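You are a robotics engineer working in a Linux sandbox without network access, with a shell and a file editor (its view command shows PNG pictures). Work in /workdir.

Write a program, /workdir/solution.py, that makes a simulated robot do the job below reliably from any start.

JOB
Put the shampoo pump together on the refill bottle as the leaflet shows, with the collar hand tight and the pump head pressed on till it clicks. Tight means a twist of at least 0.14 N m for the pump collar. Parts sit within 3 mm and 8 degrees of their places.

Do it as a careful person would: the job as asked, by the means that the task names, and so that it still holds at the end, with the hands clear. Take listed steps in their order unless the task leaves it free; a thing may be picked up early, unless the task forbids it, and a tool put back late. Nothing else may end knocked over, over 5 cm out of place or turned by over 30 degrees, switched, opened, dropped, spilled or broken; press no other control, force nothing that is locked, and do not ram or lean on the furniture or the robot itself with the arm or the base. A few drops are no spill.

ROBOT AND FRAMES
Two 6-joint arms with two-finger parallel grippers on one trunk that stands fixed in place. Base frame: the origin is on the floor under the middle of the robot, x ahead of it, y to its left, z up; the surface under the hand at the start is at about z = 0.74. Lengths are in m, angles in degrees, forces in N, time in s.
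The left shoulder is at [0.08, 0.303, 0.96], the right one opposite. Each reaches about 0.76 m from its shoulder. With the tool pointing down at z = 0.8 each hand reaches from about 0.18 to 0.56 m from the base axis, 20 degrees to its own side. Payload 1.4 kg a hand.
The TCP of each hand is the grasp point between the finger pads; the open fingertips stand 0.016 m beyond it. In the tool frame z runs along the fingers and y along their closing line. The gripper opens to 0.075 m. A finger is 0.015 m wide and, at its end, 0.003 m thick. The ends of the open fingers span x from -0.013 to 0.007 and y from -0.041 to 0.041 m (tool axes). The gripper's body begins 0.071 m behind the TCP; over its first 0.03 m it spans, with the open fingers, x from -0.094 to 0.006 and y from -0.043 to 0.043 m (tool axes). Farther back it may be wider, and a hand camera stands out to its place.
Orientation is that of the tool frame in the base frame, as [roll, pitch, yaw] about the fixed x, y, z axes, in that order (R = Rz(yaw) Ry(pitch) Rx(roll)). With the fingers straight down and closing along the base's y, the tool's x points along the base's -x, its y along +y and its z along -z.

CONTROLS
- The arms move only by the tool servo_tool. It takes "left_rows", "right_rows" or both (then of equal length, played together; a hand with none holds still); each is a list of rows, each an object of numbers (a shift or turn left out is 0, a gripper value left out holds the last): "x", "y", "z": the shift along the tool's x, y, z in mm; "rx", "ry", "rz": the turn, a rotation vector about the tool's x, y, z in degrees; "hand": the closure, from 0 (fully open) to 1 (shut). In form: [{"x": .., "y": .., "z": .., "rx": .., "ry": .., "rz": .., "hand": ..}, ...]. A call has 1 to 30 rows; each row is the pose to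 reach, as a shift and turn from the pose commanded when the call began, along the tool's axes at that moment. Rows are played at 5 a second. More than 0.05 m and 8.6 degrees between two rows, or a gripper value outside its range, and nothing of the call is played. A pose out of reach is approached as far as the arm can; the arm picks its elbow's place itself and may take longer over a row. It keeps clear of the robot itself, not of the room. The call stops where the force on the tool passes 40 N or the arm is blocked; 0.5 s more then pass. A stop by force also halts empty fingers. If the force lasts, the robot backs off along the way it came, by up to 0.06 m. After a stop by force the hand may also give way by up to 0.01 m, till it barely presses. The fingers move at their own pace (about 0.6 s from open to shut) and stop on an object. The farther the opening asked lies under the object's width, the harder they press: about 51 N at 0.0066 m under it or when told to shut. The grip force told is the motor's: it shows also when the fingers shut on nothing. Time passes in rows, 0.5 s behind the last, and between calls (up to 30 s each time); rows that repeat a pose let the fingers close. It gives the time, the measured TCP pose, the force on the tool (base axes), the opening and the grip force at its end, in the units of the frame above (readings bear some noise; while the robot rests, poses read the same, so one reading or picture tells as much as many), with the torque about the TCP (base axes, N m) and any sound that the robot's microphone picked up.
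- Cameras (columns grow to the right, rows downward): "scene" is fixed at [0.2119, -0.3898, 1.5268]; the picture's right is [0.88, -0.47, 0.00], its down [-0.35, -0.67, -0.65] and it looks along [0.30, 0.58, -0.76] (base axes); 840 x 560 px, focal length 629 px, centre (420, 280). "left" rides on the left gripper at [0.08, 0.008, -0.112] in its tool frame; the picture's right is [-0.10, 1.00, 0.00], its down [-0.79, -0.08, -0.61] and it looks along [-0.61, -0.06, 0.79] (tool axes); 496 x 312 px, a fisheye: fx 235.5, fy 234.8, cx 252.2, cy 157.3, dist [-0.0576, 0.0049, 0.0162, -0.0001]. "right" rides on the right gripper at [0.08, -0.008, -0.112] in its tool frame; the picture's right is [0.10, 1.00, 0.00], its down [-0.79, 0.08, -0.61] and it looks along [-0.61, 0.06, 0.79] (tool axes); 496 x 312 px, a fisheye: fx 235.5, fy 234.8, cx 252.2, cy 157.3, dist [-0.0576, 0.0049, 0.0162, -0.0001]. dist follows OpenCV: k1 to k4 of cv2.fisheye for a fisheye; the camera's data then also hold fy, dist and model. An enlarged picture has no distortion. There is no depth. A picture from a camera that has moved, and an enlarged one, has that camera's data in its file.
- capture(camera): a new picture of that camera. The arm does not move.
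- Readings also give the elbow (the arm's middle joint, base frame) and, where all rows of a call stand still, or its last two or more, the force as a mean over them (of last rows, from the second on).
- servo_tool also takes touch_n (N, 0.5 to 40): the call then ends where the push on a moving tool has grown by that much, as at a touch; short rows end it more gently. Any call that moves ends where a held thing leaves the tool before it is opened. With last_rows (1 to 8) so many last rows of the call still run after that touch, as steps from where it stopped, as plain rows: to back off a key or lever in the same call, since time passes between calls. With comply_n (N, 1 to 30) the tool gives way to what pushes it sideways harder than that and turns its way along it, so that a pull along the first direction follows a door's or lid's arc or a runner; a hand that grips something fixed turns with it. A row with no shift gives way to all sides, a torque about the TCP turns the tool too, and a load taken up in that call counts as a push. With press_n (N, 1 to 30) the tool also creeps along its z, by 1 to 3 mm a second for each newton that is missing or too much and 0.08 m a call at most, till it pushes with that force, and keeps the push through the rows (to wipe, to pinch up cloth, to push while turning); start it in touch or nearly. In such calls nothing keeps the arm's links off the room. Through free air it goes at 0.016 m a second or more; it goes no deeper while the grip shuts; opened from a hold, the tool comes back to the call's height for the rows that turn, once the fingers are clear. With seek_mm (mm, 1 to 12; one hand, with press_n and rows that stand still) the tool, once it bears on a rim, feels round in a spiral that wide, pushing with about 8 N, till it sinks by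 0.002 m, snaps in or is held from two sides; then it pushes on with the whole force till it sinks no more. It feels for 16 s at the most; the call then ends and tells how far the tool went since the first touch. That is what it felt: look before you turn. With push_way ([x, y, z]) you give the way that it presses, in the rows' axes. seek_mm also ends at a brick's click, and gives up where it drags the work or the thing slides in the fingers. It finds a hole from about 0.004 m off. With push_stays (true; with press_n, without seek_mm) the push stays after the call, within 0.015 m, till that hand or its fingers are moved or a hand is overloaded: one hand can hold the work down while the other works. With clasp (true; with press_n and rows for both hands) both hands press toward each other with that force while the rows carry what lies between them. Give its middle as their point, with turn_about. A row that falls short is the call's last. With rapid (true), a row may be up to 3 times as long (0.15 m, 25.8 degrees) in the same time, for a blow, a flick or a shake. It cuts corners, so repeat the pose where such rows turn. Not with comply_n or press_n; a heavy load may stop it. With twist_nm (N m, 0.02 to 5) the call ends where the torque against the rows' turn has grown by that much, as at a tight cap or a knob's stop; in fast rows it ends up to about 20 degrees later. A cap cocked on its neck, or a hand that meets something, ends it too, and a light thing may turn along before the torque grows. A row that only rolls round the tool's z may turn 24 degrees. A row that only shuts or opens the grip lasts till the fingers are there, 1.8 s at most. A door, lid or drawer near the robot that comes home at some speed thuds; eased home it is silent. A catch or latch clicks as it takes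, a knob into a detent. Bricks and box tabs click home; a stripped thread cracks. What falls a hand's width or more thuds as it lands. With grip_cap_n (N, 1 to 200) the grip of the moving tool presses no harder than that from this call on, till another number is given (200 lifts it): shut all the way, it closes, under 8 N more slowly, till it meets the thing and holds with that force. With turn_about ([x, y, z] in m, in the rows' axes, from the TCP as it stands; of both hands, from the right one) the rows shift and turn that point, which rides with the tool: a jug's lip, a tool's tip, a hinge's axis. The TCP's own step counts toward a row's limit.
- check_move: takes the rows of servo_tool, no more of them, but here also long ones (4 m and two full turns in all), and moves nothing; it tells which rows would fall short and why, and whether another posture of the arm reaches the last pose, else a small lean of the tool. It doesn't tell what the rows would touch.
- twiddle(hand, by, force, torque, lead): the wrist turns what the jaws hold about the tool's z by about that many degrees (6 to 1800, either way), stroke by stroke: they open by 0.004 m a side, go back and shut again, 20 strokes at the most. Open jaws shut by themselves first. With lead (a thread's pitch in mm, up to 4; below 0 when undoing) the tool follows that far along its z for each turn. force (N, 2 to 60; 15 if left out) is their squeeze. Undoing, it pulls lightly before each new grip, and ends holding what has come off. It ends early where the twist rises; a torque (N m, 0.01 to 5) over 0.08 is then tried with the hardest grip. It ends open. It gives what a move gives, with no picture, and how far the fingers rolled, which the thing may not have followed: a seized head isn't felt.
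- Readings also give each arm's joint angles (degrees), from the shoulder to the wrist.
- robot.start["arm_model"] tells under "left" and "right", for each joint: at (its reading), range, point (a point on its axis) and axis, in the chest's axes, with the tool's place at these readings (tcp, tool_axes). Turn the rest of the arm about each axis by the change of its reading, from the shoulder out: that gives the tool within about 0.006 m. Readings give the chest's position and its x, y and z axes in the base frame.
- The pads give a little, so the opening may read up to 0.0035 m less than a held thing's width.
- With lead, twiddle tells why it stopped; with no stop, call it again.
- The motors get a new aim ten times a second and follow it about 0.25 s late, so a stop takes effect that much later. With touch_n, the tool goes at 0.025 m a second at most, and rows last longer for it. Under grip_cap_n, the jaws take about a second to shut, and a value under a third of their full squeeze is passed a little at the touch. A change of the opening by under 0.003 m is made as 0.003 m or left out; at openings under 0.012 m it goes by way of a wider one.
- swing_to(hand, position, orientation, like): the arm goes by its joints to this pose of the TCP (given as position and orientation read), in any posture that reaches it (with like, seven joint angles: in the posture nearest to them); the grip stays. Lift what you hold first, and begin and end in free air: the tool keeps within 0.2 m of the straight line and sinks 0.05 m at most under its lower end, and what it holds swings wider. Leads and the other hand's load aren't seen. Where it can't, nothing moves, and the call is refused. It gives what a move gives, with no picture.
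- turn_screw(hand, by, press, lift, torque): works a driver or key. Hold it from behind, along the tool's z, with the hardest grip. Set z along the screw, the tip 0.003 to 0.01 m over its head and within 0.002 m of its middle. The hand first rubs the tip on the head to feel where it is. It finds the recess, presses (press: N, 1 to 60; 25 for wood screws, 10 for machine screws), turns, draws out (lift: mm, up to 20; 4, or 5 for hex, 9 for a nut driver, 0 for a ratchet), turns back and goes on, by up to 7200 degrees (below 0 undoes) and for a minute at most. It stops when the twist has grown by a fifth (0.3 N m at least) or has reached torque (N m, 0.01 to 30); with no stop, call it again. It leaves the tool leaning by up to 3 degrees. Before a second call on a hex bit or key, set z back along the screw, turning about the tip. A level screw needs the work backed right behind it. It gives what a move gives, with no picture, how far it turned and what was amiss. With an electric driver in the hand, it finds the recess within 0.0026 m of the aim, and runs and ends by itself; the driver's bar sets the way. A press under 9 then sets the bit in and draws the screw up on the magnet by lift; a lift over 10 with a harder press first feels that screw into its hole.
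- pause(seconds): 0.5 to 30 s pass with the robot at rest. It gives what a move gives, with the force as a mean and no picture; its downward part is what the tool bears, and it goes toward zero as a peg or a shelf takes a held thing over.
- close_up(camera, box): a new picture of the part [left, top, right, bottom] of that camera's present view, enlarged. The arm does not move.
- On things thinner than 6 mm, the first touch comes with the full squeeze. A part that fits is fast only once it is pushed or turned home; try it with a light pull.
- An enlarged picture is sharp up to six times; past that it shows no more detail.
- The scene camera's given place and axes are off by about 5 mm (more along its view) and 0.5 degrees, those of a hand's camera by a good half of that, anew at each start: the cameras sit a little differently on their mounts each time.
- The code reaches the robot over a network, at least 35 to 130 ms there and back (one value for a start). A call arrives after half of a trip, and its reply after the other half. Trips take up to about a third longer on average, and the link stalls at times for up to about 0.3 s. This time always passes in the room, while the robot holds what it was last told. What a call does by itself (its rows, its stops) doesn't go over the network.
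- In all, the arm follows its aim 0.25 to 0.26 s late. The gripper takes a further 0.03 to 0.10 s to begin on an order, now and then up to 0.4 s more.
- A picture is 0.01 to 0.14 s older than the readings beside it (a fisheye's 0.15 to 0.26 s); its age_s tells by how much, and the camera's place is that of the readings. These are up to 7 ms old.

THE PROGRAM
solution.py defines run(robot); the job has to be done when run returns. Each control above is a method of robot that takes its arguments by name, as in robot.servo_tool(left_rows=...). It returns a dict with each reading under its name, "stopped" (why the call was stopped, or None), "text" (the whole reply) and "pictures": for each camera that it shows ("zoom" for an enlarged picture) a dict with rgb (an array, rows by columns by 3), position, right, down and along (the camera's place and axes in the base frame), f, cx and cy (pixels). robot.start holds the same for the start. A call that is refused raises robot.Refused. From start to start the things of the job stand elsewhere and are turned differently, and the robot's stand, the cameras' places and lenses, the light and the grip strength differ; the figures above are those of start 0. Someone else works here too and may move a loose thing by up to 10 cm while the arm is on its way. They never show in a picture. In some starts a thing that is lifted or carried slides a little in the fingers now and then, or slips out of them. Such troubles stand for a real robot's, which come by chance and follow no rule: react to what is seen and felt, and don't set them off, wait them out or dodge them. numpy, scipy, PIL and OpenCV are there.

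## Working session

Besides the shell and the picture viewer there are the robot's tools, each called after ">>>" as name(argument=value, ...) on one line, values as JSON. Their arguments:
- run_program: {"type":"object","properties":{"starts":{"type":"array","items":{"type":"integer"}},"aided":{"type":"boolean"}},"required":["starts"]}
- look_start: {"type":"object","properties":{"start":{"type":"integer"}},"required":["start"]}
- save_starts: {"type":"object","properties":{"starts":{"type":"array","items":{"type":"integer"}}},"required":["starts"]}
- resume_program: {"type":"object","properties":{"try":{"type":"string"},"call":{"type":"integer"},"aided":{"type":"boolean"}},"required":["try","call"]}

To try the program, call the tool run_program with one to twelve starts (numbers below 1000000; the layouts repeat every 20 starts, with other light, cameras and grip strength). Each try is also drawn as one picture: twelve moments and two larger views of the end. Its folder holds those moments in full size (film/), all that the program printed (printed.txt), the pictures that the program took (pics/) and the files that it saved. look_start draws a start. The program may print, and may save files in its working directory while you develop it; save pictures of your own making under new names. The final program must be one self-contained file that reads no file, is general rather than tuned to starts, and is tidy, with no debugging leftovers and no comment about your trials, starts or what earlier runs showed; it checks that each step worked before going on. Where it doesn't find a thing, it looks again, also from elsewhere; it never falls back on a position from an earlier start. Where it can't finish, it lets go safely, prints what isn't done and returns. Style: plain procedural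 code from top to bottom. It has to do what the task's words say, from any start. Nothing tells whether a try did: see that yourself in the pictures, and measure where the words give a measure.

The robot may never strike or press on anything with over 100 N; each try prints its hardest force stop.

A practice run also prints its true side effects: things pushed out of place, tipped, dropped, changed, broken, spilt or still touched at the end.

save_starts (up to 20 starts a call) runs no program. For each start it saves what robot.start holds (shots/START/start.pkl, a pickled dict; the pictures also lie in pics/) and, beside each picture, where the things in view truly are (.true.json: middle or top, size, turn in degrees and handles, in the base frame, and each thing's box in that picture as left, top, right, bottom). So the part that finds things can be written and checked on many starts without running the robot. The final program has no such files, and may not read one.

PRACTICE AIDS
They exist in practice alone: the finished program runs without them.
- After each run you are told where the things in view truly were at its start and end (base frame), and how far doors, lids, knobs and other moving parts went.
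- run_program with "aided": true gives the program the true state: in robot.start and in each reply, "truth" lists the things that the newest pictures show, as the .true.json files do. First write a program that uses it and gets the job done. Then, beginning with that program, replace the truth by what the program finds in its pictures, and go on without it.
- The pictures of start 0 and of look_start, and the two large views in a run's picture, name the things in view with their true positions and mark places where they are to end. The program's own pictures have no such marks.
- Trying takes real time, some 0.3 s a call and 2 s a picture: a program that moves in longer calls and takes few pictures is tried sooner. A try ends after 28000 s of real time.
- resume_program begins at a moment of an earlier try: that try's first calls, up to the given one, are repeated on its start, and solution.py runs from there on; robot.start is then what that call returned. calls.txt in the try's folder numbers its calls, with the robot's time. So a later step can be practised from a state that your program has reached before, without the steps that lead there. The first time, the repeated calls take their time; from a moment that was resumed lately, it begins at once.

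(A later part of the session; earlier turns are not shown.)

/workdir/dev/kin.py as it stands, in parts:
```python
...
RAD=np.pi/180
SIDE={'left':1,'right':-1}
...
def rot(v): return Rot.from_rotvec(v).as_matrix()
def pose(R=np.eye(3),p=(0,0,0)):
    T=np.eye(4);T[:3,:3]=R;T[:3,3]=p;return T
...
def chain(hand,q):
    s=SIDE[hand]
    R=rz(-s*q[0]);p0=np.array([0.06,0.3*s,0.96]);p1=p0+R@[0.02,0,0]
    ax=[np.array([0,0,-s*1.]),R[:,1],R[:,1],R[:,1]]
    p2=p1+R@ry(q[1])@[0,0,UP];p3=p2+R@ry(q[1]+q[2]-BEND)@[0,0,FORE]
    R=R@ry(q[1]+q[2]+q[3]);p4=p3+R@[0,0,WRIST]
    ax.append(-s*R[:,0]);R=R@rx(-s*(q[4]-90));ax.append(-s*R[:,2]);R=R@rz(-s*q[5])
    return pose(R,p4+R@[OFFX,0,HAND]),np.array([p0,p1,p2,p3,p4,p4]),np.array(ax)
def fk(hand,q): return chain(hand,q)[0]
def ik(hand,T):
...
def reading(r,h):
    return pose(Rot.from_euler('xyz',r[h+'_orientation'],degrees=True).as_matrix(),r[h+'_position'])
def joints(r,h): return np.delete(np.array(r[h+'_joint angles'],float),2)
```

```bash
cd /workdir; ls runs; for d in $(ls -d runs/* | tail -4); do tail -1 $d/printed.txt; done;  cat $(ls -d runs/* | tail -2 | sed 's,$,/printed.txt,') | sort -s -k1,1 | cut -c1-150
```

```text
002_start0
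003_start0
004_start0
004_start1
004_start2
004_start3
436.65348768234253
471.3288450241089
451.5630946159363
453.24151372909546
0 left 4.9 None [ 0.17 -0.58 -0.43  0.37  0.71  0.55] [ 0.16 -0.6  -0.39  0.34  0.71  0.55] [-0.18  0.72  4.71]
0 right 4.9 None [-0.12  0.78 -0.61  0.94  0.31 -0.46] [-0.12  0.78 -0.61  0.94  0.31 -0.46] [ 0.95 -1.87 -4.58]
0 left 23.9 None [-0.22  0.24 -0.06  0.5  -0.45 -0.3 ] [-0.2   0.21 -0.04  0.51 -0.44 -0.29] [-1.31 -0.01 -2.63]
0 right 23.9 None [-0.16 -0.82  0.88 -0.46 -0.17  0.28] [-0.15 -0.8   0.83 -0.43 -0.17  0.28] [-2.25  0.02  1.26]
0 left 43.1 None [-0.35  0.36 -0.55  0.65 -0.66 -0.22] [-0.35  0.36 -0.55  0.65 -0.66 -0.22] [ 0.23  0.15 -0.34]
0 right 43.1 None [-0.37 -0.82  0.7  -0.49 -0.65 -0.54] [-0.36 -0.79  0.66 -0.48 -0.65 -0.53] [-0.49 -0.85  1.2 ]
0 left 61.7 None [ 0.34  0.67 -0.21  0.18  0.34 -0.31] [ 0.33  0.68 -0.25  0.21  0.33 -0.32] [ 0.69 -1.   -3.6 ]
0 right 61.7 None [-0.18  0.38 -0.22  0.21  0.39  0.44] [-0.16  0.38 -0.21  0.21  0.39  0.47] [-0.26 -1.82 -0.8 ]
0 left 80.3 None [ 0.16  0.33 -0.57  0.68 -0.36 -0.51] [ 0.16  0.33 -0.57  0.68 -0.36 -0.51] [ 0.64 -1.43  0.83]
0 right 80.3 None [-0.07 -0.79  1.04 -0.95 -0.38 -0.43] [-0.08 -0.77  0.99 -0.93 -0.38 -0.44] [-0.61 -0.32  0.69]
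0 left 99.3 None [-0.24 -0.2  -0.4   0.45  0.76  0.56] [-0.24 -0.19 -0.38  0.43  0.76  0.56] [-0.77  3.75  1.48]
0 right 99.3 None [ 0.12 -0.51  0.31 -0.25 -0.21  0.21] [ 0.12 -0.51  0.29 -0.22 -0.21  0.21] [-0.03  1.54  1.83]
0 left 4.2 None [ 0.27 -0.93 -0.28  0.36  0.93 -0.01] [ 0.27 -0.93 -0.27  0.34  0.93 -0.01] [0.45 0.6  5.22]
0 right 4.2 None [ 0.29 -0.63  0.66  0.29  0.4  -0.44] [ 0.27 -0.62  0.65  0.3   0.4  -0.46] [-4.04  1.19  0.71]
0 left 23.4 None [-0.31  0.18 -0.44  0.31 -0.67 -0.28] [-0.37  0.17 -0.4   0.26 -0.8  -0.37] [ 0.62 -0.38  1.03]
0 right 23.4 None [ 0.3  -0.96  1.26 -0.76  0.26  0.35] [ 0.28 -0.93  1.21 -0.74  0.26  0.34] [-1.31  1.73  1.  ]
0 left 42.3 None [ 0.16  0.64 -0.49  0.44  0.37 -0.48] [ 0.14  0.62 -0.47  0.44  0.36 -0.49] [ 0.67  0.41 -2.36]
0 right 42.3 None [-0.38  0.51 -0.67  0.6  -0.32 -0.32] [-0.38  0.51 -0.65  0.58 -0.32 -0.32] [ 0.7  -1.34  0.59]
0 left 61.4 None [-0.03 -0.94  1.32 -0.78 -0.56  0.53] [-0.06 -0.92  1.32 -0.8  -0.57  0.5 ] [-1.88 -1.27  0.8 ]
0 right 61.4 None [ 0.26  0.74 -0.79 -0.11 -0.34  0.24] [ 0.26  0.72 -0.75 -0.13 -0.34  0.24] [4.2  1.98 0.23]
0 left 80.2 None [-0.34 -0.67  0.4   0.75  0.28 -0.15] [-0.33 -0.65  0.36  0.77  0.29 -0.14] [-2.65  3.76  0.04]
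0 right 80.2 None [ 0.38 -0.61  0.36 -0.21 -0.1  -0.07] [ 0.36 -0.59  0.33 -0.2  -0.1  -0.08] [-0.67  2.39  2.  ]
0 left 98.7 None [ 0.12  0.47 -0.49  0.6   0.64  0.28] [ 0.12  0.47 -0.49  0.6   0.64  0.28] [-0.45  0.81 -0.84]
0 right 98.7 None [-0.24  0.13  0.87 -0.45 -0.25 -0.23] [-0.23  0.16  0.84 -0.45 -0.25 -0.22] [-2.   -1.33 -4.68]
1 left 10.8 None [ 0.17 -0.03  0.36 -0.03  0.15  0.07] [ 0.17 -0.03  0.36 -0.03  0.15  0.07] [-1.65  0.18 -1.88]
1 right 10.8 None [ 0.05  0.31 -0.24  0.38  0.06 -0.07] [-0.04  0.27 -0.21  0.33 -0.1  -0.15] [-0.42 -0.21 -1.02]
1 left 29.4 None [-0.04  0.09  0.27 -0.07  0.07  0.04] [-0.03  0.09  0.26 -0.05  0.08  0.05] [-1.08  0.37 -2.  ]
1 right 29.4 None [-0.05  0.15  0.17  0.25  0.04 -0.04] [-0.07  0.16  0.16  0.26  0.03 -0.06] [-1.8   0.06 -2.  ]
1 left 48.7 None [ 0.08  0.16  0.13 -0.11  0.01  0.09] [ 0.1   0.17  0.09 -0.09  0.02  0.1 ] [-0.42 -0.43 -1.3 ]
1 right 48.7 None [ 0.12  0.13 -0.04  0.49  0.05 -0.29] [ 0.04  0.11 -0.03  0.47  0.05 -0.25] [-1.19  0.5  -0.98]
1 left 66.7 None [ 0.05  0.19  0.14 -0.06 -0.07  0.15] [ 0.07  0.22  0.1  -0.04 -0.05  0.18] [-0.4  -0.58 -1.94]
1 right 66.7 None [ 0.14  0.06  0.3  -0.11  0.09  0.16] [ 0.15  0.08  0.28 -0.11  0.09  0.17] [-0.8   0.38 -1.51]
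1 left 84.8 None [-0.08 -0.02  0.19  0.19 -0.16 -0.12] [-0.08 -0.01  0.18  0.21 -0.24 -0.18] [-1.36 -0.34 -1.69]
1 right 84.8 None [ 0.14  0.11  0.19 -0.18  0.27  0.23] [ 0.13  0.09  0.21 -0.18  0.27  0.23] [-0.17  0.26 -1.7 ]
1 left 104.7 None [-0.16  0.28  0.18 -0.13 -0.24 -0.17] [-0.16  0.28  0.18 -0.13 -0.24 -0.17] [-0.38  0.49 -2.72]
1 right 104.7 None [-0.04 -0.08  0.43 -0.04 -0.   -0.09] [-0.07 -0.09  0.44 -0.03 -0.02 -0.11] [-1.14 -1.   -2.35]
1 left 9.3 None [ 0.21 -0.03  0.35 -0.15  0.18 -0.03] [ 0.22 -0.01  0.32 -0.13  0.19 -0.02] [-1.04 -0.84 -1.78]
1 right 9.3 None [ 0.08  0.06  0.08  0.17 -0.01 -0.07] [ 0.08  0.06  0.08  0.17 -0.01 -0.07] [-0.95  0.2  -1.06]
1 left 28.7 None [ 0.    0.19  0.29 -0.09  0.02 -0.12] [ 0.04  0.2   0.22 -0.04  0.   -0.17] [-0.99 -0.4  -2.52]
1 right 28.7 None [0.1  0.09 0.4  0.04 0.1  0.03] [ 0.05  0.1   0.36  0.07  0.09 -0.02] [-1.92 -0.31 -2.42]
1 left 47.7 None [ 0.09  0.28 -0.02  0.09  0.13 -0.13] [ 0.02  0.29 -0.03  0.07  0.13 -0.1 ] [-0.31  0.18 -1.47]
1 right 47.7 None [-0.05 -0.01  0.17  0.06  0.01 -0.14] [ 0.04  0.    0.16  0.06  0.01 -0.15] [-0.9   0.23 -0.57]
1 left 66.8 None [ 0.18 -0.06  0.25 -0.19  0.22  0.08] [ 0.14 -0.05  0.22 -0.14  0.21  0.03] [-0.58 -0.44 -1.06]
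1 right 66.8 None [-0.05  0.03  0.07  0.22  0.05 -0.18] [-0.08 -0.03  0.15  0.1   0.01 -0.14] [-0.81 -0.34 -0.98]
1 left 85.1 None [-0.02  0.05  0.42 -0.21 -0.06  0.01] [-0.01  0.03  0.46 -0.22 -0.06  0.01] [-0.89  0.21 -2.11]
1 right 85.1 None [ 0.11  0.15  0.06 -0.11  0.17  0.1 ] [ 0.09  0.14  0.09 -0.11  0.16  0.08] [ 0.15  0.34 -1.71]
1 left 103.6 None [ 0.12  0.21  0.18  0.17 -0.11 -0.22] [ 0.1   0.18  0.2   0.16 -0.13 -0.25] [-1.46  0.04 -2.64]
1 right 103.6 None [-0.02  0.09  0.23 -0.06  0.06  0.13] [-0.03  0.08  0.23 -0.04  0.06  0.13] [-0.71 -0.01 -1.63]
2 left 15.0 None [ 0.    0.17  0.09  0.21  0.15 -0.06] [-0.03  0.14  0.12  0.18  0.05 -0.05] [-1.19  0.23 -1.68]
2 right 15.0 None [ 0.2   0.27  0.03 -0.22  0.28  0.3 ] [ 0.14  0.2   0.11 -0.31  0.27  0.31] [ 0.38  0.12 -2.  ]
2 left 33.8 None [ 0.13  0.08  0.26  0.09 -0.07  0.14] [ 0.12  0.08  0.25  0.12 -0.09  0.04] [-1.38 -1.36 -1.74]
2 right 33.8 None [ 0.    0.13  0.22 -0.22 -0.03  0.08] [ 0.02  0.14  0.16 -0.17 -0.05 -0.  ] [ 0.16  0.32 -1.77]
2 left 52.7 None [ 0.02 -0.16  0.34  0.09 -0.07  0.07] [ 0.01 -0.14  0.3   0.11 -0.07  0.07] [-1.93  0.25 -0.8 ]
2 right 52.7 None [ 0.    0.1   0.2   0.03  0.07 -0.01] [ 0.    0.09  0.18  0.05  0.07 -0.01] [-1.02 -0.24 -1.98]
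2 left 71.9 None [ 0.12  0.17  0.28  0.02  0.08 -0.09] [ 0.06  0.18  0.25  0.07  0.04 -0.13] [-1.06 -0.42 -3.1 ]
2 right 71.9 None [ 0.02 -0.    0.23 -0.11 -0.01  0.05] [ 0.02  0.    0.2  -0.08 -0.01  0.05] [-0.49  0.24 -0.96]
2 left 89.6 None [-0.18 -0.15  0.3  -0.07  0.15  0.16] [-0.18 -0.15  0.3  -0.07  0.15  0.16] [-1.23  0.72 -1.38]
2 right 89.6 None [-0.14 -0.17  0.46 -0.13 -0.23 -0.1 ] [-0.08 -0.13  0.4  -0.05 -0.19 -0.02] [-1.17 -0.93 -1.89]
2 left 14.2 None [-0.05  0.08  0.24  0.11 -0.16 -0.1 ] [-0.05  0.08  0.24  0.11 -0.16 -0.1 ] [-1.58 -0.64 -1.19]
2 right 14.2 None [ 0.02  0.08  0.1   0.26  0.06 -0.08] [-0.    0.08  0.09  0.27  0.08 -0.01] [-1.59 -0.08 -1.3 ]
2 left 33.9 None [ 0.03 -0.03  0.98 -0.42 -0.02  0.01] [ 0.03 -0.02  0.94 -0.39 -0.02  0.01] [-1.36 -0.27 -3.74]
2 right 33.9 None [-0.19  0.14  0.11  0.33  0.13 -0.24] [-0.07  0.15  0.11  0.4   0.13 -0.11] [-1.92  0.06 -1.15]
2 left 52.7 None [-0.07  0.22  0.07  0.12  0.05 -0.06] [-0.07  0.22  0.07  0.12  0.05 -0.06] [-0.89  0.62 -1.92]
2 right 52.7 None [ 0.07 -0.01  0.27  0.03  0.21  0.03] [ 0.04  0.05  0.19  0.17  0.12 -0.07] [-1.24  0.4  -1.76]
2 left 72.0 None [-0.08  0.3   0.14  0.12  0.07 -0.03] [-0.02  0.27  0.17  0.11  0.06 -0.07] [-0.97  0.9  -1.95]
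2 right 72.0 None [ 0.05 -0.01  0.47 -0.06  0.01 -0.14] [ 0.05 -0.01  0.47 -0.06  0.01 -0.14] [-1.41 -0.19 -2.23]
2 left 90.4 None [ 0.05  0.09  0.22 -0.07  0.17  0.02] [ 0.03  0.09  0.22 -0.07  0.17 -0.  ] [-0.63  0.46 -1.34]
2 right 90.4 None [ 0.15  0.07  0.57 -0.19  0.01 -0.01] [ 0.12  0.07  0.52 -0.14  0.03  0.05] [-1.4   0.54 -3.28]
3 left 19.9 None [ 0.07 -0.03  0.16 -0.31  0.28  0.32] [ 0.16 -0.04  0.14 -0.27  0.4   0.37] [ 0.03  0.03 -0.83]
3 right 19.9 None [ 0.24 -0.04  0.23 -0.42  0.31  0.51] [ 0.19 -0.01  0.2  -0.37  0.28  0.45] [ 0.24  0.44 -0.99]
3 left 38.9 None [ 0.17  0.2   0.27 -0.45  0.28  0.44] [ 0.18  0.14  0.33 -0.53  0.37  0.5 ] [ 0.16 -0.45 -2.52]
3 right 38.9 None [ 0.32 -0.07  0.15  0.12  0.33  0.21] [ 0.32 -0.07  0.15  0.12  0.33  0.21] [-1.24  0.95 -1.2 ]
3 left 57.7 None [ 0.04  0.29  0.03 -0.24 -0.01  0.02] [ 0.03  0.29  0.   -0.22 -0.01  0.  ] [ 0.82 -0.39 -2.18]
3 right 57.7 None [ 0.19 -0.13  0.15 -0.25  0.09  0.23] [ 0.1  -0.12  0.14 -0.25  0.08  0.15] [ 0.47  0.31 -0.14]
3 left 76.9 None [-0.07  0.13  0.32 -0.2   0.16  0.19] [-0.04  0.04  0.39 -0.32  0.25  0.33] [-0.99  0.3  -2.19]
3 right 76.9 None [ 0.29 -0.15  0.27 -0.26  0.52  0.22] [ 0.29 -0.15  0.27 -0.26  0.52  0.22] [-0.28 -0.04 -0.86]
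3 left 94.8 None [-0.02 -0.05  0.07 -0.17  0.1  -0.15] [-0.03 -0.06  0.11 -0.19  0.09 -0.16] [ 0.14  0.61 -0.27]
3 right 94.8 None [ 0.24  0.1   0.08 -0.02  0.37  0.25] [ 0.22  0.09  0.09 -0.01  0.35  0.24] [-0.58  0.17 -1.09]
3 left 19.5 None [-0.01 -0.01  0.14 -0.4   0.07  0.15] [ 0.03 -0.03  0.16 -0.43  0.1   0.2 ] [ 0.7   0.1  -0.18]
3 right 19.5 None [-0.06  0.21  0.18  0.21  0.1   0.09] [-0.    0.23  0.18  0.2   0.13  0.14] [-1.61 -0.15 -3.2 ]
3 left 38.2 None [ 0.09 -0.06  0.34 -0.4   0.27  0.28] [ 0.09 -0.07  0.32 -0.38  0.27  0.28] [ 0.06  0.17 -1.05]
3 right 38.2 None [ 0.05  0.09  0.06 -0.17  0.12  0.16] [-0.03  0.08  0.07 -0.19  0.11  0.18] [ 0.06 -0.51 -0.91]
3 left 57.5 None [ 0.   -0.07  0.12 -0.16 -0.11  0.21] [-0.02 -0.05  0.12 -0.19 -0.13  0.2 ] [-0.01 -0.38  0.23]
3 right 57.5 None [ 0.    0.23  0.38 -0.13  0.17  0.04] [-0.03  0.2   0.43 -0.17  0.19  0.11] [-0.87 -0.89 -3.67]
3 left 76.3 None [ 0.14  0.01  0.   -0.17  0.24  0.12] [ 0.17  0.09 -0.07 -0.09  0.29  0.13] [ 0.6   0.11 -0.1 ]
3 right 76.3 None [ 0.06 -0.1   0.   -0.21  0.11  0.34] [ 0.09  0.   -0.15 -0.05  0.2   0.36] [0.69 0.46 0.67]
3 left 95.1 None [-0.1  -0.13  0.08 -0.09 -0.08 -0.05] [-0.1  -0.14  0.09 -0.08 -0.07  0.05] [0.03 0.31 0.34]
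3 right 95.1 None [ 0.14 -0.06  0.22 -0.37  0.29  0.14] [ 0.12 -0.06  0.22 -0.36  0.27  0.13] [ 0.08  0.21 -0.18]
451.5630946159363
453.24151372909546
```

```bash
cd /workdir/dev; cat > ba.py <<'E'
import pickle,sys,cv2,itertools,json
from kin import *
from scipy.optimize import least_squares
from scipy.sparse import lil_matrix
np.set_printoptions(precision=2,suppress=True,linewidth=200)
def campose(p):
    R=np.c_[p['right'],p['down'],p['along']];u,_,v=np.linalg.svd(R);return pose(u@v,p['position'])
def rays(p,uv):
    if p.get('model')=='fisheye':
        x=(uv-[p['cx'],p['cy']])/[p['f'],p['fy']];rd=np.linalg.norm(x,axis=1);t=rd.copy();k=p['dist']
        for _ in range(10): t=rd/(1+k[0]*t**2+k[1]*t**4+k[2]*t**6+k[3]*t**8)
        return np.c_[x/rd[:,None]*np.sin(t)[:,None],np.cos(t)]
    d=np.c_[(uv-[p['cx'],p['cy']])/p['f'],np.ones(len(uv))];return d/np.linalg.norm(d,axis=1)[:,None]
def solve(run):
    st,out=pickle.load(open(f'../runs/{run}/data.pkl','rb'))
    views=[(h,rec['r'],rec[h]) for rec in out for h in SIDE]
    sift=cv2.SIFT_create(3000,contrastThreshold=.02)
    F=[]
    masks={}
    for h in SIDE:
        S=np.array([cv2.cvtColor(v[2]['rgb'],cv2.COLOR_RGB2GRAY) for v in views if v[0]==h]);m=(np.percentile(S,80,axis=0)<110).astype(np.uint8)
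        masks[h]=cv2.resize(1-cv2.dilate(m,np.ones((7,7))),None,fx=2,fy=2)
    for h,r,p in views:
        g=cv2.resize(cv2.cvtColor(p['rgb'],cv2.COLOR_RGB2GRAY),None,fx=2,fy=2,interpolation=cv2.INTER_CUBIC)
        k,d=sift.detectAndCompute(g,masks[h]);uv=(np.array([x.pt for x in k])+.5-.25)/2
        d=np.sqrt(d/d.sum(1,keepdims=True));F.append((rays(p,uv),d))
    C=[campose(v[2]) for v in views];bf=cv2.BFMatcher()
    par={}
    def find(a):
        while par.setdefault(a,a)!=a: a=par[a]
        return a
    for i,j in itertools.combinations(range(len(views)),2):
        m=[(a.queryIdx,a.trainIdx) for a,b in bf.knnMatch(F[i][1],F[j][1],2) if a.distance<.72*b.distance]
        if len(m)<15: continue
        m=np.array(m);a=F[i][0][m[:,0]];b=F[j][0][m[:,1]]
        E,ok=cv2.findEssentialMat(a[:,:2]/a[:,2:],b[:,:2]/b[:,2:],np.eye(3),cv2.RANSAC,.999,.003)
        if ok is None or ok.sum()<14: continue
        for x,y in m[ok.ravel()>0]: par[find((i,x))]=find((j,y))
    tr={}
    for a in list(par): tr.setdefault(find(a),[]).append(a)
    tr=[t for t in tr.values() if len(t)>=3 and len({i for i,_ in t})==len(t)]
    ci=np.array([i for t in tr for i,_ in t]);pi=np.array([n for n,t in enumerate(tr) for _ in t]);D=np.array([F[i][0][k] for t in tr for i,k in t])
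    C=np.array(C);C0=C.copy();n=len(C);m=len(tr)
    X=np.zeros((m,3))
    for k in range(m):
        s=pi==k;d=np.einsum('nij,nj->ni',C[ci[s],:3,:3],D[s]);o=C[ci[s],:3,3];P=np.eye(3)-d[:,:,None]*d[:,None]
        x=np.linalg.solve(P.sum(0)+1e-6*np.eye(3),np.einsum('nij,nj->i',P,o));dist=np.clip(np.mean(((x-o)*d).sum(1)),.2,3) if np.mean(((x-o)*d).sum(1))>.1 else 1.5
        X[k]=(o+d*dist).mean(0)
    def sk(v): z=np.zeros(len(v));return np.array([[z,-v[:,2],v[:,1]],[v[:,2],z,-v[:,0]],[-v[:,1],v[:,0],z]]).transpose(2,0,1)
    for it,sc in enumerate([.1]*5+[.03]*5+[.01]*8+[.004]*8+[.002]*14):
        v=X[pi]-C[ci,:3,3];L=np.linalg.norm(v,axis=1);u=v/L[:,None];d=np.einsum('nij,nj->ni',C[ci,:3,:3],D);e=u-d
        w=1/(1+(e**2).sum(1)/sc**2)/max(sc/2,.002)**2
        Jp=(np.eye(3)-u[:,:,None]*u[:,None])/L[:,None,None];Jc=np.concatenate([-Jp,sk(d)],2)
        U=np.zeros((n,6,6));np.add.at(U,ci,w[:,None,None]*Jc.transpose(0,2,1)@Jc);gc=np.zeros((n,6));np.add.at(gc,ci,w[:,None]*np.einsum('nij,ni->nj',Jc,e))
        V=np.zeros((m,3,3));np.add.at(V,pi,w[:,None,None]*Jp.transpose(0,2,1)@Jp);gp=np.zeros((m,3));np.add.at(gp,pi,w[:,None]*np.einsum('nij,ni->nj',Jp,e))
        V+=np.eye(3)*30
        W=np.zeros((n,m,6,3));W[ci,pi]=w[:,None,None]*Jc.transpose(0,2,1)@Jp
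        pw=np.r_[[1/.015**2]*3,[1/.1**2]*3];e0=np.c_[C[:,:3,3]-C0[:,:3,3],Rot.from_matrix(C[:,:3,:3]@C0[:,:3,:3].transpose(0,2,1)).as_rotvec()]
        U+=np.diag(pw);gc+=pw*e0
        Vi=np.linalg.inv(V);Y=(W@Vi).transpose(0,2,1,3).reshape(n*6,m*3);Wm=W.transpose(0,2,1,3).reshape(n*6,m*3)
        S=-Y@Wm.T
        for i in range(n): S[6*i:6*i+6,6*i:6*i+6]+=U[i]
        dc=-np.linalg.solve(S,gc.ravel()-Y@gp.ravel());dp=-np.einsum('nij,nj->ni',Vi,gp+(Wm.T@dc).reshape(m,3));dc=dc.reshape(n,6)
        X+=dp;C[:,:3,3]+=dc[:,:3];C[:,:3,:3]=rot(dc[:,3:])@C[:,:3,:3]
    en=np.linalg.norm(e,axis=1);cnt=np.bincount(ci[en<.004],minlength=n)
    print(run,m,'tracks',len(ci),'median px',np.median(en)*235,'min obs',np.sort(cnt)[:8])
    pickle.dump((views,C0,C,cnt,np.linalg.inv(S),X),open(f'ba_{run}.pkl','wb'))
    return views,C0,C,cnt
if __name__=='__main__':
    for run in sys.argv[1:]:
        views,C0,C,cnt=solve(run)
        if run==sys.argv[1]:
          for h in SIDE:
            for v,a,b,c in list(zip(views,C0,C,cnt))[:24]:
                if v[0]!=h: continue
                T=reading(v[1],h);Tt=b@np.linalg.inv(a)@T
                print(h,c,joints(v[1],h),(Tt-T)[:3,3]*1e3,Rot.from_matrix(T[:3,:3].T@Tt[:3,:3]).as_rotvec()/RAD)
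E
time python3 ba.py 004_start0 004_start1 004_start2 004_start3
```

```text
004_start0 2347 tracks 12517 median px 0.20334751596536127 min obs [ 86 108 109 115 119 130 130 132]
left 281 [ 39.1 -22.5 135.6  36.  136.6  55.5] [ 2.93 -0.54 -3.5 ] [-2.49  0.44  2.8 ]
left 130 [20.4 19.6 79.1 69.4 94.8 17.3] [-0.34 -1.36 -6.33] [-1.93  2.66  0.87]
left 149 [ 27.6 -14.7 122.3  44.6  93.5   2.5] [ 2.57 -2.15 -5.24] [-1.04  2.78  0.76]
left 184 [-15.8 -20.5 128.1  52.7  64.9 -66.3] [ -0.6  -12.95  -4.8 ] [ 2.    2.24 -0.68]
left 115 [-17.    3.7 106.9  54.8  78.  -27.6] [ -2.51 -15.07  -3.88] [0.2  3.15 0.18]
left 108 [ 16.5   4.4 107.7  54.4 102.3  -2.7] [-0.56 -5.96 -3.59] [-0.69  2.88  1.44]
left 119 [-17.    9.4  94.2  76.7  90.   36.1] [ -0.28 -11.12  -2.97] [-3.17  1.33  0.64]
left 247 [-6.9 14.8 95.9 58.1 85.4 40.9] [-3.98 -7.76 -5.52] [-3.38  1.19  0.4 ]
left 279 [18.2 16.9 96.1 51.3 97.  66.6] [-2.99  1.42 -6.39] [-3.58  0.15  0.92]
left 130 [ 11.2  34.7  58.3  74.2  88.8 -28.1] [-6.04 -6.38 -8.43] [0.65 3.15 0.59]
left 163 [-8.1 17.  86.1 76.8 90.  -0.3] [ -0.38 -10.52  -3.24] [-1.29  2.87  0.75]
left 218 [  0.3  -6.3 127.3  19.8  55.1  -9.8] [-1.36 -5.63 -7.84] [-1.06  2.57 -1.38]
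right 304 [-9.3 11.2 98.  34.1 83.2 46.6] [-7.88 10.42  3.72] [-2.43 -1.28 -2.68]
right 395 [-2.5 27.1 85.  48.2 70.  26. ] [-5.44  7.1   1.39] [-1.85 -1.96 -2.87]
right 331 [ 19.5  -2.2 114.5  47.9  95.3  21.6] [ 0.39 14.6   5.59] [-2.4  -2.05 -1.83]
right 369 [ 18.7  -5.8 109.5  55.8 109.5  -1.8] [ 2.59 17.55  2.77] [-1.63 -2.73 -1.  ]
right 371 [-15.5  -2.2 126.5   8.4  63.4 -27.6] [-5.98 12.47 11.8 ] [ 0.11 -2.71 -3.58]
right 461 [  6.1 -17.5 130.8  24.4  57.2 -28. ] [-3.07 10.11 11.51] [ 0.03 -2.81 -3.47]
right 290 [  -7.3  -17.7  134.6   36.    66.5 -104.1] [-1.89 14.99 12.68] [ 2.64 -0.64 -3.08]
right 382 [  7.3   7.8 111.1  30.3 106.4 -31. ] [-2.34 17.87  5.08] [-0.05 -3.1  -1.35]
right 275 [  0.1  37.4  57.9  72.4  76.7 -39.3] [-2.23 14.81 -0.85] [ 0.64 -2.9  -2.71]
right 508 [ 10.9 -16.3 136.7   2.2  80.6   4.1] [-7.51 10.13 12.31] [-1.5  -2.66 -2.51]
right 286 [11.7 32.2 58.9 78.3 91.7 -1.1] [-0.57 13.85 -2.45] [-1.43 -2.75 -1.95]
right 405 [  4.  -10.7 130.8   6.8 113.1  12.1] [-5.63 12.99  9.73] [-1.78 -2.26 -1.16]
004_start1 1904 tracks 10147 median px 0.19471561436658522 min obs [ 57  61  65  65  96  99 103 114]
004_start2 1518 tracks 9387 median px 0.2374404501875659 min obs [  9  77  84  92 106 118 125 126]
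004_start3 2096 tracks 12617 median px 0.21154806272232576 min obs [ 77  87 160 166 166 167 170 171]
real	3m24.806s
user	4m57.142s
sys	0m4.898s
```

```bash
cd /workdir/dev; cat > fit1.py <<'E'
from ba import *
def torque(h,q):
    T,P,A=chain(h,q)
    m=[(1.2,(P[1]+P[2])/2,1),(1.0,(P[2]+P[3])/2,2),(.45,(P[3]+P[4])/2,3),(.4,(T@[-.044,0,-.14,1])[:3],4),(.4,(T@[-.04,0,-.09,1])[:3],5)]
    return np.array([sum(np.cross(c-P[j],[0,0,-9.81*w])@A[j] for w,c,k in m if k>=j) for j in range(6)])
def prep(run):
    views,C0,C,cnt,cov,X=pickle.load(open(f'ba_{run}.pkl','rb'))
    D=[]
    for v,a,b,c in zip(views,C0,C,cnt):
        if c<50: continue
        h=v[0];T=reading(v[1],h);q=ik(h,T);D.append((h,q,np.linalg.inv(T)@a,b,torque(h,q)))
    return D
def res(x,D,mode,pr=True):
    G=pose(rot(x[:3]*RAD),x[3:6]/1e3);s=1+x[6]/100;out=[]
    for h,q,M,C,tq in D:
        y=x[7:31] if h=='left' else x[31:55]
        qq=q+y[:6]+(y[12:18]*tq if mode>0 else 0)+(y[18:24]*(q-[0,10,100,50,90,0])/100 if mode>1 else 0)
        P=fk(h,qq)@M@pose(rot(y[6:9]*RAD),y[9:12]/1e3);Cc=C.copy();Cc[:3,3]=(Cc[:3,3]-[.3,0,1])*s+[.3,0,1];Cc=G@Cc
        out.append(np.r_[(P-Cc)[:3,3]*1e3,Rot.from_matrix(P[:3,:3].T@Cc[:3,:3]).as_rotvec()/RAD*5])
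    if not pr: return np.array(out)
    w=np.r_[np.zeros(7),np.tile(np.r_[[1/3]*6,[1/.3]*3,[1/3]*3,[1/1]*6,[1/2]*6],2)]
    return np.r_[np.ravel(out),x*w*.5]
if __name__=='__main__':
  for run in sys.argv[1:]:
    D=prep(run)
    for mode in (0,1,2):
        x=least_squares(res,np.zeros(55),args=(D,mode),max_nfev=6).x;e=res(x,D,mode,False)
        print(run,mode,'rms mm',np.sqrt((e[:,:3]**2).mean(0)),'deg',np.sqrt((e[:,3:]**2).mean(0))/5,'gauge',x[:7])
        if mode<2:
          for y in (x[7:31],x[31:]): print('    off',y[:6],'mount',y[6:12],'flex',y[12:18] if mode else '')
E
time python3 fit1.py 004_start0 004_start1 004_start2 004_start3
```

```text
004_start0 0 rms mm [0.52 0.65 0.49] deg [0.09 0.1  0.1 ] gauge [ 0.12 -1.04  2.09 20.48  0.49 -6.38  3.94]
    off [-2.14  0.35  0.87  1.12  1.33 -0.67] mount [-0.35  0.04  0.1  -1.37  1.03 -4.27] flex 
    off [ 1.97  0.51  0.09 -4.15 -1.43 -2.13] mount [-0.26 -0.05 -0.05 -0.74  2.72 -4.91] flex 
004_start0 1 rms mm [0.43 0.62 0.46] deg [0.06 0.09 0.07] gauge [ 0.17 -0.9   2.04 17.67  1.31 -5.18  3.93]
    off [-2.06  0.21 -0.87  1.47  1.34 -0.67] mount [-0.38  0.08  0.1  -1.28  0.71 -3.97] flex [-0.    0.04  0.31  0.12  0.7   0.26]
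    off [ 1.92  0.09 -0.78 -3.88 -1.5  -2.1 ] mount [-0.32 -0.06 -0.06 -0.62  2.31 -4.42] flex [0.   0.05 0.17 0.17 1.35 0.37]
004_start0 2 rms mm [0.41 0.59 0.45] deg [0.06 0.09 0.06] gauge [ 0.16 -0.86  2.1  17.42  1.15 -5.51  3.9 ]
004_start1 0 rms mm [0.47 0.64 0.5 ] deg [0.11 0.13 0.09] gauge [-0.28 -0.37 -0.14  8.87 -7.98 -3.12  0.62]
    off [ 0.59  0.17  0.58 -2.34 -0.8   2.32] mount [ 0.3   0.1  -0.02  2.86  4.08 -2.68] flex 
    off [ 0.19  0.44  0.38 -0.38  2.8   0.59] mount [-0.02  0.06  0.11 -1.36  1.26  0.72] flex 
004_start1 1 rms mm [0.46 0.59 0.45] deg [0.06 0.08 0.08] gauge [-0.27 -0.19 -0.11  5.   -7.72 -2.07  0.61]
    off [ 0.56 -0.22  1.04 -2.17 -0.8   2.32] mount [ 0.28  0.1  -0.03  2.68  3.62 -2.45] flex [ 0.    0.06 -0.12  0.49  0.7   0.23]
    off [ 0.22  0.14 -0.5  -0.1   2.72  0.61] mount [-0.04  0.04  0.07 -1.27  0.68  1.32] flex [-0.    0.05  0.15  0.32  1.69  0.03]
004_start1 2 rms mm [0.37 0.58 0.44] deg [0.06 0.08 0.08] gauge [-0.27 -0.16 -0.1   4.37 -7.77 -2.55  0.47]
004_start2 0 rms mm [0.77 0.74 0.56] deg [0.1  0.11 0.09] gauge [ 0.25 -0.32 -2.15 12.42 10.08 -4.54  0.61]
    off [ 1.78  0.44  0.07 -3.08  0.53 -2.48] mount [-0.11 -0.21 -0.17  1.68  3.    7.41] flex 
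    off [-0.98  0.67  0.68  0.13  2.72  1.33] mount [ 0.03  0.02 -0.02  1.32 -0.01  0.39] flex 
004_start2 1 rms mm [0.7  0.76 0.5 ] deg [0.07 0.09 0.06] gauge [ 0.24 -0.07 -2.1   7.79  9.84 -3.27  0.58]
    off [ 1.77  0.21  0.06 -2.92  0.51 -2.45] mount [-0.17 -0.23 -0.18  1.67  2.58  7.77] flex [-0.    0.05 -0.02  0.4   1.15  0.16]
    off [-0.92  0.58 -1.47  0.45  2.69  1.34] mount [ 0.03  0.02 -0.01  1.21 -0.22  0.74] flex [ 0.    0.04  0.42 -0.04  0.68  0.3 ]
004_start2 2 rms mm [0.58 0.68 0.43] deg [0.07 0.09 0.07] gauge [ 0.23 -0.11 -2.19  8.88  9.78 -2.97  0.76]
004_start3 0 rms mm [0.66 0.78 0.65] deg [0.12 0.11 0.14] gauge [ 0.26 -0.97 -0.59 21.12  6.81 -8.17  2.49]
    off [ 0.6   0.66 -0.15 -3.21 -1.9  -1.26] mount [ 0.22  0.07 -0.07  1.93  2.11 -7.75] flex 
    off [-1.43  0.77  0.17 -1.22 -1.07  1.  ] mount [ 0.2  -0.13 -0.07  0.26  1.25  0.11] flex 
004_start3 1 rms mm [0.6  0.7  0.45] deg [0.07 0.08 0.09] gauge [ 0.26 -0.98 -0.57 20.79  6.97 -7.01  2.4 ]
    off [ 0.59  0.07  0.32 -2.97 -1.9  -1.23] mount [ 0.14  0.01 -0.07  1.94  1.64 -7.44] flex [ 0.    0.06 -0.14  0.6   0.97  0.1 ]
    off [-1.37  0.21 -1.14 -0.89 -1.07  1.07] mount [ 0.09 -0.1  -0.08  0.19  0.71  0.7 ] flex [0.   0.06 0.24 0.41 0.68 0.61]
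004_start3 2 rms mm [0.48 0.63 0.4 ] deg [0.08 0.08 0.07] gauge [ 0.29 -0.94 -0.59 20.24  7.58 -7.87  2.22]
real	0m32.841s
user	0m38.749s
sys	0m0.128s
```

```bash
cd /workdir/dev; cat > t2.py <<'E'
from ba import *
d='../runs/003_start0/pics/'
def load(n):
    p=json.load(open(d+n+'.json'));p['rgb']=cv2.imread(d+n+'.png');return p
a=load('003_left')
for n in('005_zoom','004_zoom','006_zoom'):
    b=load(n);print(b['f'],b['cx'],b['cy'])
    # render the zoom into fisheye pixels, continuous coordinates in both
    u,v=np.meshgrid(np.arange(496*4)/4+.125,np.arange(312*4)/4+.125);r=rays(a,np.c_[u.ravel(),v.ravel()])
    m=(r[:,:2]/r[:,2:]*b['f']+[b['cx'],b['cy']]-.5).reshape(312*4,496*4,2).astype(np.float32)
    w=cv2.resize(cv2.remap(b['rgb'],m,None,cv2.INTER_LINEAR),(496,312),interpolation=cv2.INTER_AREA)
    k=cv2.erode((w.sum(2)>0).astype(np.uint8),np.ones((9,9)))
    g=lambda x:cv2.cvtColor(x,cv2.COLOR_BGR2GRAY).astype(np.float32)
    for mode in (cv2.MOTION_TRANSLATION,cv2.MOTION_AFFINE): print(np.round(cv2.findTransformECC(g(a['rgb']),g(w),np.eye(2,3,dtype=np.float32),mode,(3,100,1e-6),k,3)[1],4).tolist())
E
python3 t2.py
cat > ba2.py <<'E'
from ba import *
from fit1 import torque
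def tracks(views):
    sift=cv2.SIFT_create(1200,contrastThreshold=.02);F=[];masks={}
    for h in SIDE:
        S=np.array([cv2.cvtColor(v[2]['rgb'],cv2.COLOR_RGB2GRAY) for v in views if v[0]==h]);m=(np.percentile(S,80,axis=0)<110).astype(np.uint8)
        masks[h]=cv2.resize(1-cv2.dilate(m,np.ones((7,7))),None,fx=2,fy=2)
    for h,r,p in views:
        g=cv2.resize(cv2.cvtColor(p['rgb'],cv2.COLOR_RGB2GRAY),None,fx=2,fy=2,interpolation=cv2.INTER_CUBIC)
        k,d=sift.detectAndCompute(g,masks[h]);uv=(np.array([x.pt for x in k])+.25)/2-.5
        F.append((rays(p,uv),np.sqrt(d/d.sum(1,keepdims=True))))
    M={}
    for i,j in itertools.combinations(range(len(views)),2):
        s=F[i][1]@F[j][1].T;b=s.argmax(1);n=np.arange(len(b));best=s[n,b].copy();mutual=s.argmax(0)[b]==n;s[n,b]=0
        m=np.c_[n,b][mutual&(1-best<.55*(1-s.max(1)))]
        if len(m)<15: continue
        a=F[i][0][m[:,0]];b=F[j][0][m[:,1]]
        E,ok=cv2.findEssentialMat(a[:,:2]/a[:,2:],b[:,:2]/b[:,2:],np.eye(3),cv2.USAC_DEFAULT,.999,.003)
        if ok is not None and ok.sum()>=14: M[i,j]=m[ok.ravel()>0]
    return F,M
if __name__=='__main__':
    for run in sys.argv[1:]:
        views=pickle.load(open(f'ba_{run}.pkl','rb'))[0]
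        F,M=tracks(views);pickle.dump((views,[f[0] for f in F],M),open(f'tr_{run}.pkl','wb'))
E
time python3 ba2.py 004_start0 004_start1 004_start2 004_start3
```

```text
411.0 253.4 241.5
[[1.0, 0.0, 0.19990000128746033], [0.0, 1.0, 0.1444000005722046]]
[[0.9998999834060669, 0.0010999999940395355, 0.019600000232458115], [-0.00039999998989515007, 0.9995999932289124, 0.30469998717308044]]
1382.6 252.2 255.7
[[1.0, 0.0, 0.20630000531673431], [0.0, 1.0, 0.508400022983551]]
[[1.0084999799728394, -0.011699999682605267, 0.024299999698996544], [-0.019899999722838402, 1.0039000511169434, 4.898600101470947]]
269.3 577.4 577.4
[[1.0, 0.0, -0.4496999979019165], [0.0, 1.0, -0.19779999554157257]]
[[1.0096999406814575, 0.16859999299049377, -15.82979965209961], [0.12839999794960022, 0.6733999848365784, 3.870500087738037]]
real	0m53.629s
user	1m20.181s
sys	0m7.422s
```

```bash
cd /workdir/dev; cat > ba3.py <<'E'
from ba import *
from fit1 import torque
def sk(v): z=np.zeros(len(v));return np.array([[z,-v[:,2],v[:,1]],[v[:,2],z,-v[:,0]],[-v[:,1],v[:,0],z]]).transpose(2,0,1)
def build(F,M,use):
    par={}
    def find(a):
        while par.setdefault(a,a)!=a: a=par[a]
        return a
    for (i,j),m in M.items():
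        if i in use and j in use:
            for x,y in m: par[find((use.index(i),x))]=find((use.index(j),y))
    tr={}
    for a in list(par): tr.setdefault(find(a),[]).append(a)
    tr=[t for t in tr.values() if len(t)>=3 and len({i for i,_ in t})==len(t)]
    return np.array([i for t in tr for i,_ in t]),np.array([n for n,t in enumerate(tr) for _ in t]),np.array([F[use[i]][k] for t in tr for i,k in t])
def solve(run,use=None,noise=.1,flex=np.zeros(6),lash=np.zeros(6)):
    views,F,M=pickle.load(open(f'tr_{run}.pkl','rb'));use=use or list(range(len(views)))
    ci,pi,D=build(F,M,use);views=[views[i] for i in use];n=len(views);m=pi.max()+1
    Q=[ik(h,reading(r,h)) for h,r,p in views];TQ=[torque(v[0],q) for v,q in zip(views,Q)]
    MT={h:np.mean([np.linalg.inv(reading(r,h))@campose(p) for g,r,p in views if g==h],0) for h in SIDE}
    # the camera's own place is a second reading of the same pose
    sig=np.r_[np.tile(np.r_[1.5,.5,.7,2.5,2,2,[2.5]*3,[.2]*3],2),np.full(6*n,noise)];x=np.zeros(len(sig))
    def cams():
        C=[];J=np.zeros((n,6,len(x)))
        for i,(h,r,p) in enumerate(views):
            o=0 if h=='left' else 12;T,P,A=chain(h,Q[i]+x[o:o+6]+x[24+6*i:30+6*i]+flex*TQ[i]+lash*np.tanh(TQ[i]/.03))
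            c=T@MT[h]@pose(rot(x[o+9:o+12]*RAD),x[o+6:o+9]/1e3);C.append(c)
            J[i,:,o:o+6]=J[i,:,24+6*i:30+6*i]=np.c_[np.cross(A,c[:3,3]-P),A].T*RAD;J[i,:3,o+6:o+9]=c[:3,:3]/1e3;J[i,3:,o+9:o+12]=c[:3,:3]*RAD
        return np.array(C),J.reshape(6*n,-1)
    C,J=cams();X=np.zeros((m,3))
    for k in range(m):
        s=pi==k;d=np.einsum('nij,nj->ni',C[ci[s],:3,:3],D[s]);o=C[ci[s],:3,3];P=np.eye(3)-d[:,:,None]*d[:,None]
        y=np.linalg.solve(P.sum(0)+1e-6*np.eye(3),np.einsum('nij,nj->i',P,o));t=np.mean(((y-o)*d).sum(1));X[k]=(o+d*(np.clip(t,.2,3) if t>.1 else 1.5)).mean(0)
    for it,sc in enumerate([.1]*3+[.03]*3+[.01]*4+[.004]*4+[.002]*8):
        C,J=cams()
        v=X[pi]-C[ci,:3,3];L=np.linalg.norm(v,axis=1);u=v/L[:,None];d=np.einsum('nij,nj->ni',C[ci,:3,:3],D);e=u-d
        w=1/(1+(e**2).sum(1)/sc**2)/(sc/2)**2
        Jp=(np.eye(3)-u[:,:,None]*u[:,None])/L[:,None,None];Jc=np.concatenate([-Jp,sk(d)],2)
        U=np.zeros((n,6,6));np.add.at(U,ci,w[:,None,None]*Jc.transpose(0,2,1)@Jc);gc=np.zeros((n,6));np.add.at(gc,ci,w[:,None]*np.einsum('nij,ni->nj',Jc,e))
        V=np.zeros((m,3,3));np.add.at(V,pi,w[:,None,None]*Jp.transpose(0,2,1)@Jp);gp=np.zeros((m,3));np.add.at(gp,pi,w[:,None]*np.einsum('nij,ni->nj',Jp,e))
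        V+=np.eye(3)*3
        W=np.zeros((n,m,6,3));W[ci,pi]=w[:,None,None]*Jc.transpose(0,2,1)@Jp
        Vi=np.linalg.inv(V);Y=(W@Vi).transpose(0,2,1,3).reshape(n*6,m*3);Wm=W.transpose(0,2,1,3).reshape(n*6,m*3)
        S=-Y@Wm.T
        for i in range(n): S[6*i:6*i+6,6*i:6*i+6]+=U[i]
        H=J.T@S@J+np.diag(1/sig**2)
        dx=-np.linalg.solve(H,J.T@(gc.ravel()-Y@gp.ravel())+x/sig**2);x+=dx
        X-=np.einsum('nij,nj->ni',Vi,gp+(Wm.T@(J@dx)).reshape(m,3))
    return x,np.sqrt(np.diag(np.linalg.inv(H))),views,np.array(Q),np.array(TQ),np.median(np.linalg.norm(e,axis=1))*235
if __name__=='__main__':
    R=[]
    for run in sys.argv[1:]:
        x,s,views,Q,TQ,e=solve(run,noise=.15);R.append((x,views,Q,TQ))
        print(run,e,'\n',x[:12],'\n',x[12:24],'\n',s[:12],'\n rms',x[24:].reshape(-1,6).std(0),s[24:].reshape(-1,6).mean(0))
    pickle.dump(R,open('r3.pkl','wb'))
    for j in range(6):
        for k,(x,views,Q,TQ) in enumerate(R):
          o=[]
          for hh in (0,1):
            y=x[24:].reshape(-1,6)[hh::2,j];t=TQ[hh::2,j];A=np.c_[np.ones(len(t)),t]
            if j>3: A=np.c_[A,np.tanh(t/.02)]
            c=np.linalg.lstsq(A,y,rcond=None)[0];o.append((c[1:],np.round([y.std(),(y-A@c).std()],3).tolist()))
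          print('J',j+1,*o)
E
time python3 ba3.py 004_start0 004_start1 004_start2 004_start3
```

```text
004_start0 0.19561901124016784 
 [-2.06  0.25  0.94  1.02  1.45 -0.5  -1.23  0.9  -3.57 -0.4   0.1   0.11] 
 [ 1.93  0.31  0.28 -4.23 -1.42 -2.16 -0.8   1.97 -4.14 -0.39  0.09  0.06] 
 [0.07 0.1  0.17 0.18 0.08 0.2  0.47 0.29 0.3  0.05 0.13 0.16] 
 rms [0.11 0.12 0.11 0.09 0.13 0.06] [0.05 0.06 0.07 0.07 0.06 0.06]
004_start1 0.19204714180056887 
 [ 0.64  0.19  0.47 -2.27 -0.79  2.38  3.13  3.97 -2.16  0.19  0.14  0.02] 
 [ 0.06  0.35  0.39 -0.31  2.85  0.58 -1.37  0.26  0.7  -0.18  0.2   0.18] 
 [0.07 0.1  0.17 0.17 0.08 0.2  0.46 0.29 0.32 0.05 0.13 0.16] 
 rms [0.11 0.09 0.1  0.1  0.11 0.08] [0.05 0.06 0.07 0.07 0.06 0.06]
004_start2 0.243348698741189 
 [ 1.75  0.19  0.4  -3.11  0.53 -2.34  2.4   2.3   8.14 -0.31 -0.08 -0.07] 
 [-0.83  0.44  0.73  0.33  2.83  1.24  1.75  0.04  2.18 -0.13  0.11  0.07] 
 [0.07 0.09 0.15 0.17 0.07 0.2  0.45 0.28 0.29 0.05 0.13 0.16] 
 rms [0.13 0.12 0.1  0.11 0.12 0.09] [0.06 0.06 0.07 0.08 0.06 0.06]
004_start3 0.21092519328132234 
 [ 0.61  0.27 -0.12 -3.23 -1.91 -1.13  2.14  1.73 -6.4   0.03  0.14  0.08] 
 [-1.43  0.44  0.15 -1.24 -1.05  1.01  0.03  0.32  0.76 -0.04  0.01  0.02] 
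 [0.07 0.09 0.12 0.15 0.08 0.2  0.49 0.27 0.28 0.05 0.13 0.16] 
 rms [0.12 0.09 0.13 0.14 0.12 0.09] [0.05 0.06 0.07 0.07 0.05 0.06]
J 1 (array([0.]), [0.104, 0.104]) (array([0.]), [0.119, 0.119])
J 1 (array([0.]), [0.11, 0.11]) (array([0.]), [0.109, 0.109])
J 1 (array([0.]), [0.125, 0.125]) (array([0.]), [0.134, 0.134])
J 1 (array([0.]), [0.116, 0.116]) (array([0.]), [0.124, 0.124])
J 2 (array([0.03]), [0.118, 0.106]) (array([0.03]), [0.12, 0.104])
J 2 (array([0.03]), [0.072, 0.039]) (array([0.02]), [0.109, 0.101])
J 2 (array([0.05]), [0.112, 0.074]) (array([0.04]), [0.135, 0.107])
J 2 (array([0.02]), [0.086, 0.078]) (array([0.01]), [0.086, 0.083])
J 3 (array([0.17]), [0.09, 0.085]) (array([0.17]), [0.135, 0.129])
J 3 (array([0.14]), [0.07, 0.061]) (array([0.17]), [0.116, 0.105])
J 3 (array([0.18]), [0.087, 0.078]) (array([0.1]), [0.119, 0.117])
J 3 (array([0.23]), [0.144, 0.129]) (array([0.15]), [0.103, 0.097])
J 4 (array([0.12]), [0.086, 0.083]) (array([0.1]), [0.098, 0.094])
J 4 (array([0.16]), [0.095, 0.082]) (array([0.17]), [0.101, 0.083])
J 4 (array([0.13]), [0.115, 0.11]) (array([0.2]), [0.097, 0.082])
J 4 (array([0.24]), [0.149, 0.127]) (array([0.31]), [0.123, 0.093])
J 5 (array([ 0.56, -0.01]), [0.122, 0.109]) (array([0.24, 0.08]), [0.131, 0.087])
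J 5 (array([0.49, 0.  ]), [0.09, 0.078]) (array([0.8 , 0.04]), [0.124, 0.089])
J 5 (array([0.75, 0.02]), [0.126, 0.063]) (array([-0.37,  0.12]), [0.123, 0.103])
J 5 (array([0.45, 0.04]), [0.127, 0.101]) (array([-0.65,  0.16]), [0.111, 0.075])
J 6 (array([-26.36,   0.48]), [0.057, 0.055]) (array([-67.54,   1.42]), [0.065, 0.064])
J 6 (array([90.07, -1.88]), [0.08, 0.078]) (array([21.86, -0.51]), [0.074, 0.073])
J 6 (array([-27.12,   0.48]), [0.091, 0.088]) (array([244.46,  -5.21]), [0.084, 0.078])
J 6 (array([-72.2 ,   1.34]), [0.088, 0.081]) (array([-443.96,    9.31]), [0.096, 0.082])
real	0m5.758s
user	0m9.541s
sys	0m0.406s
```

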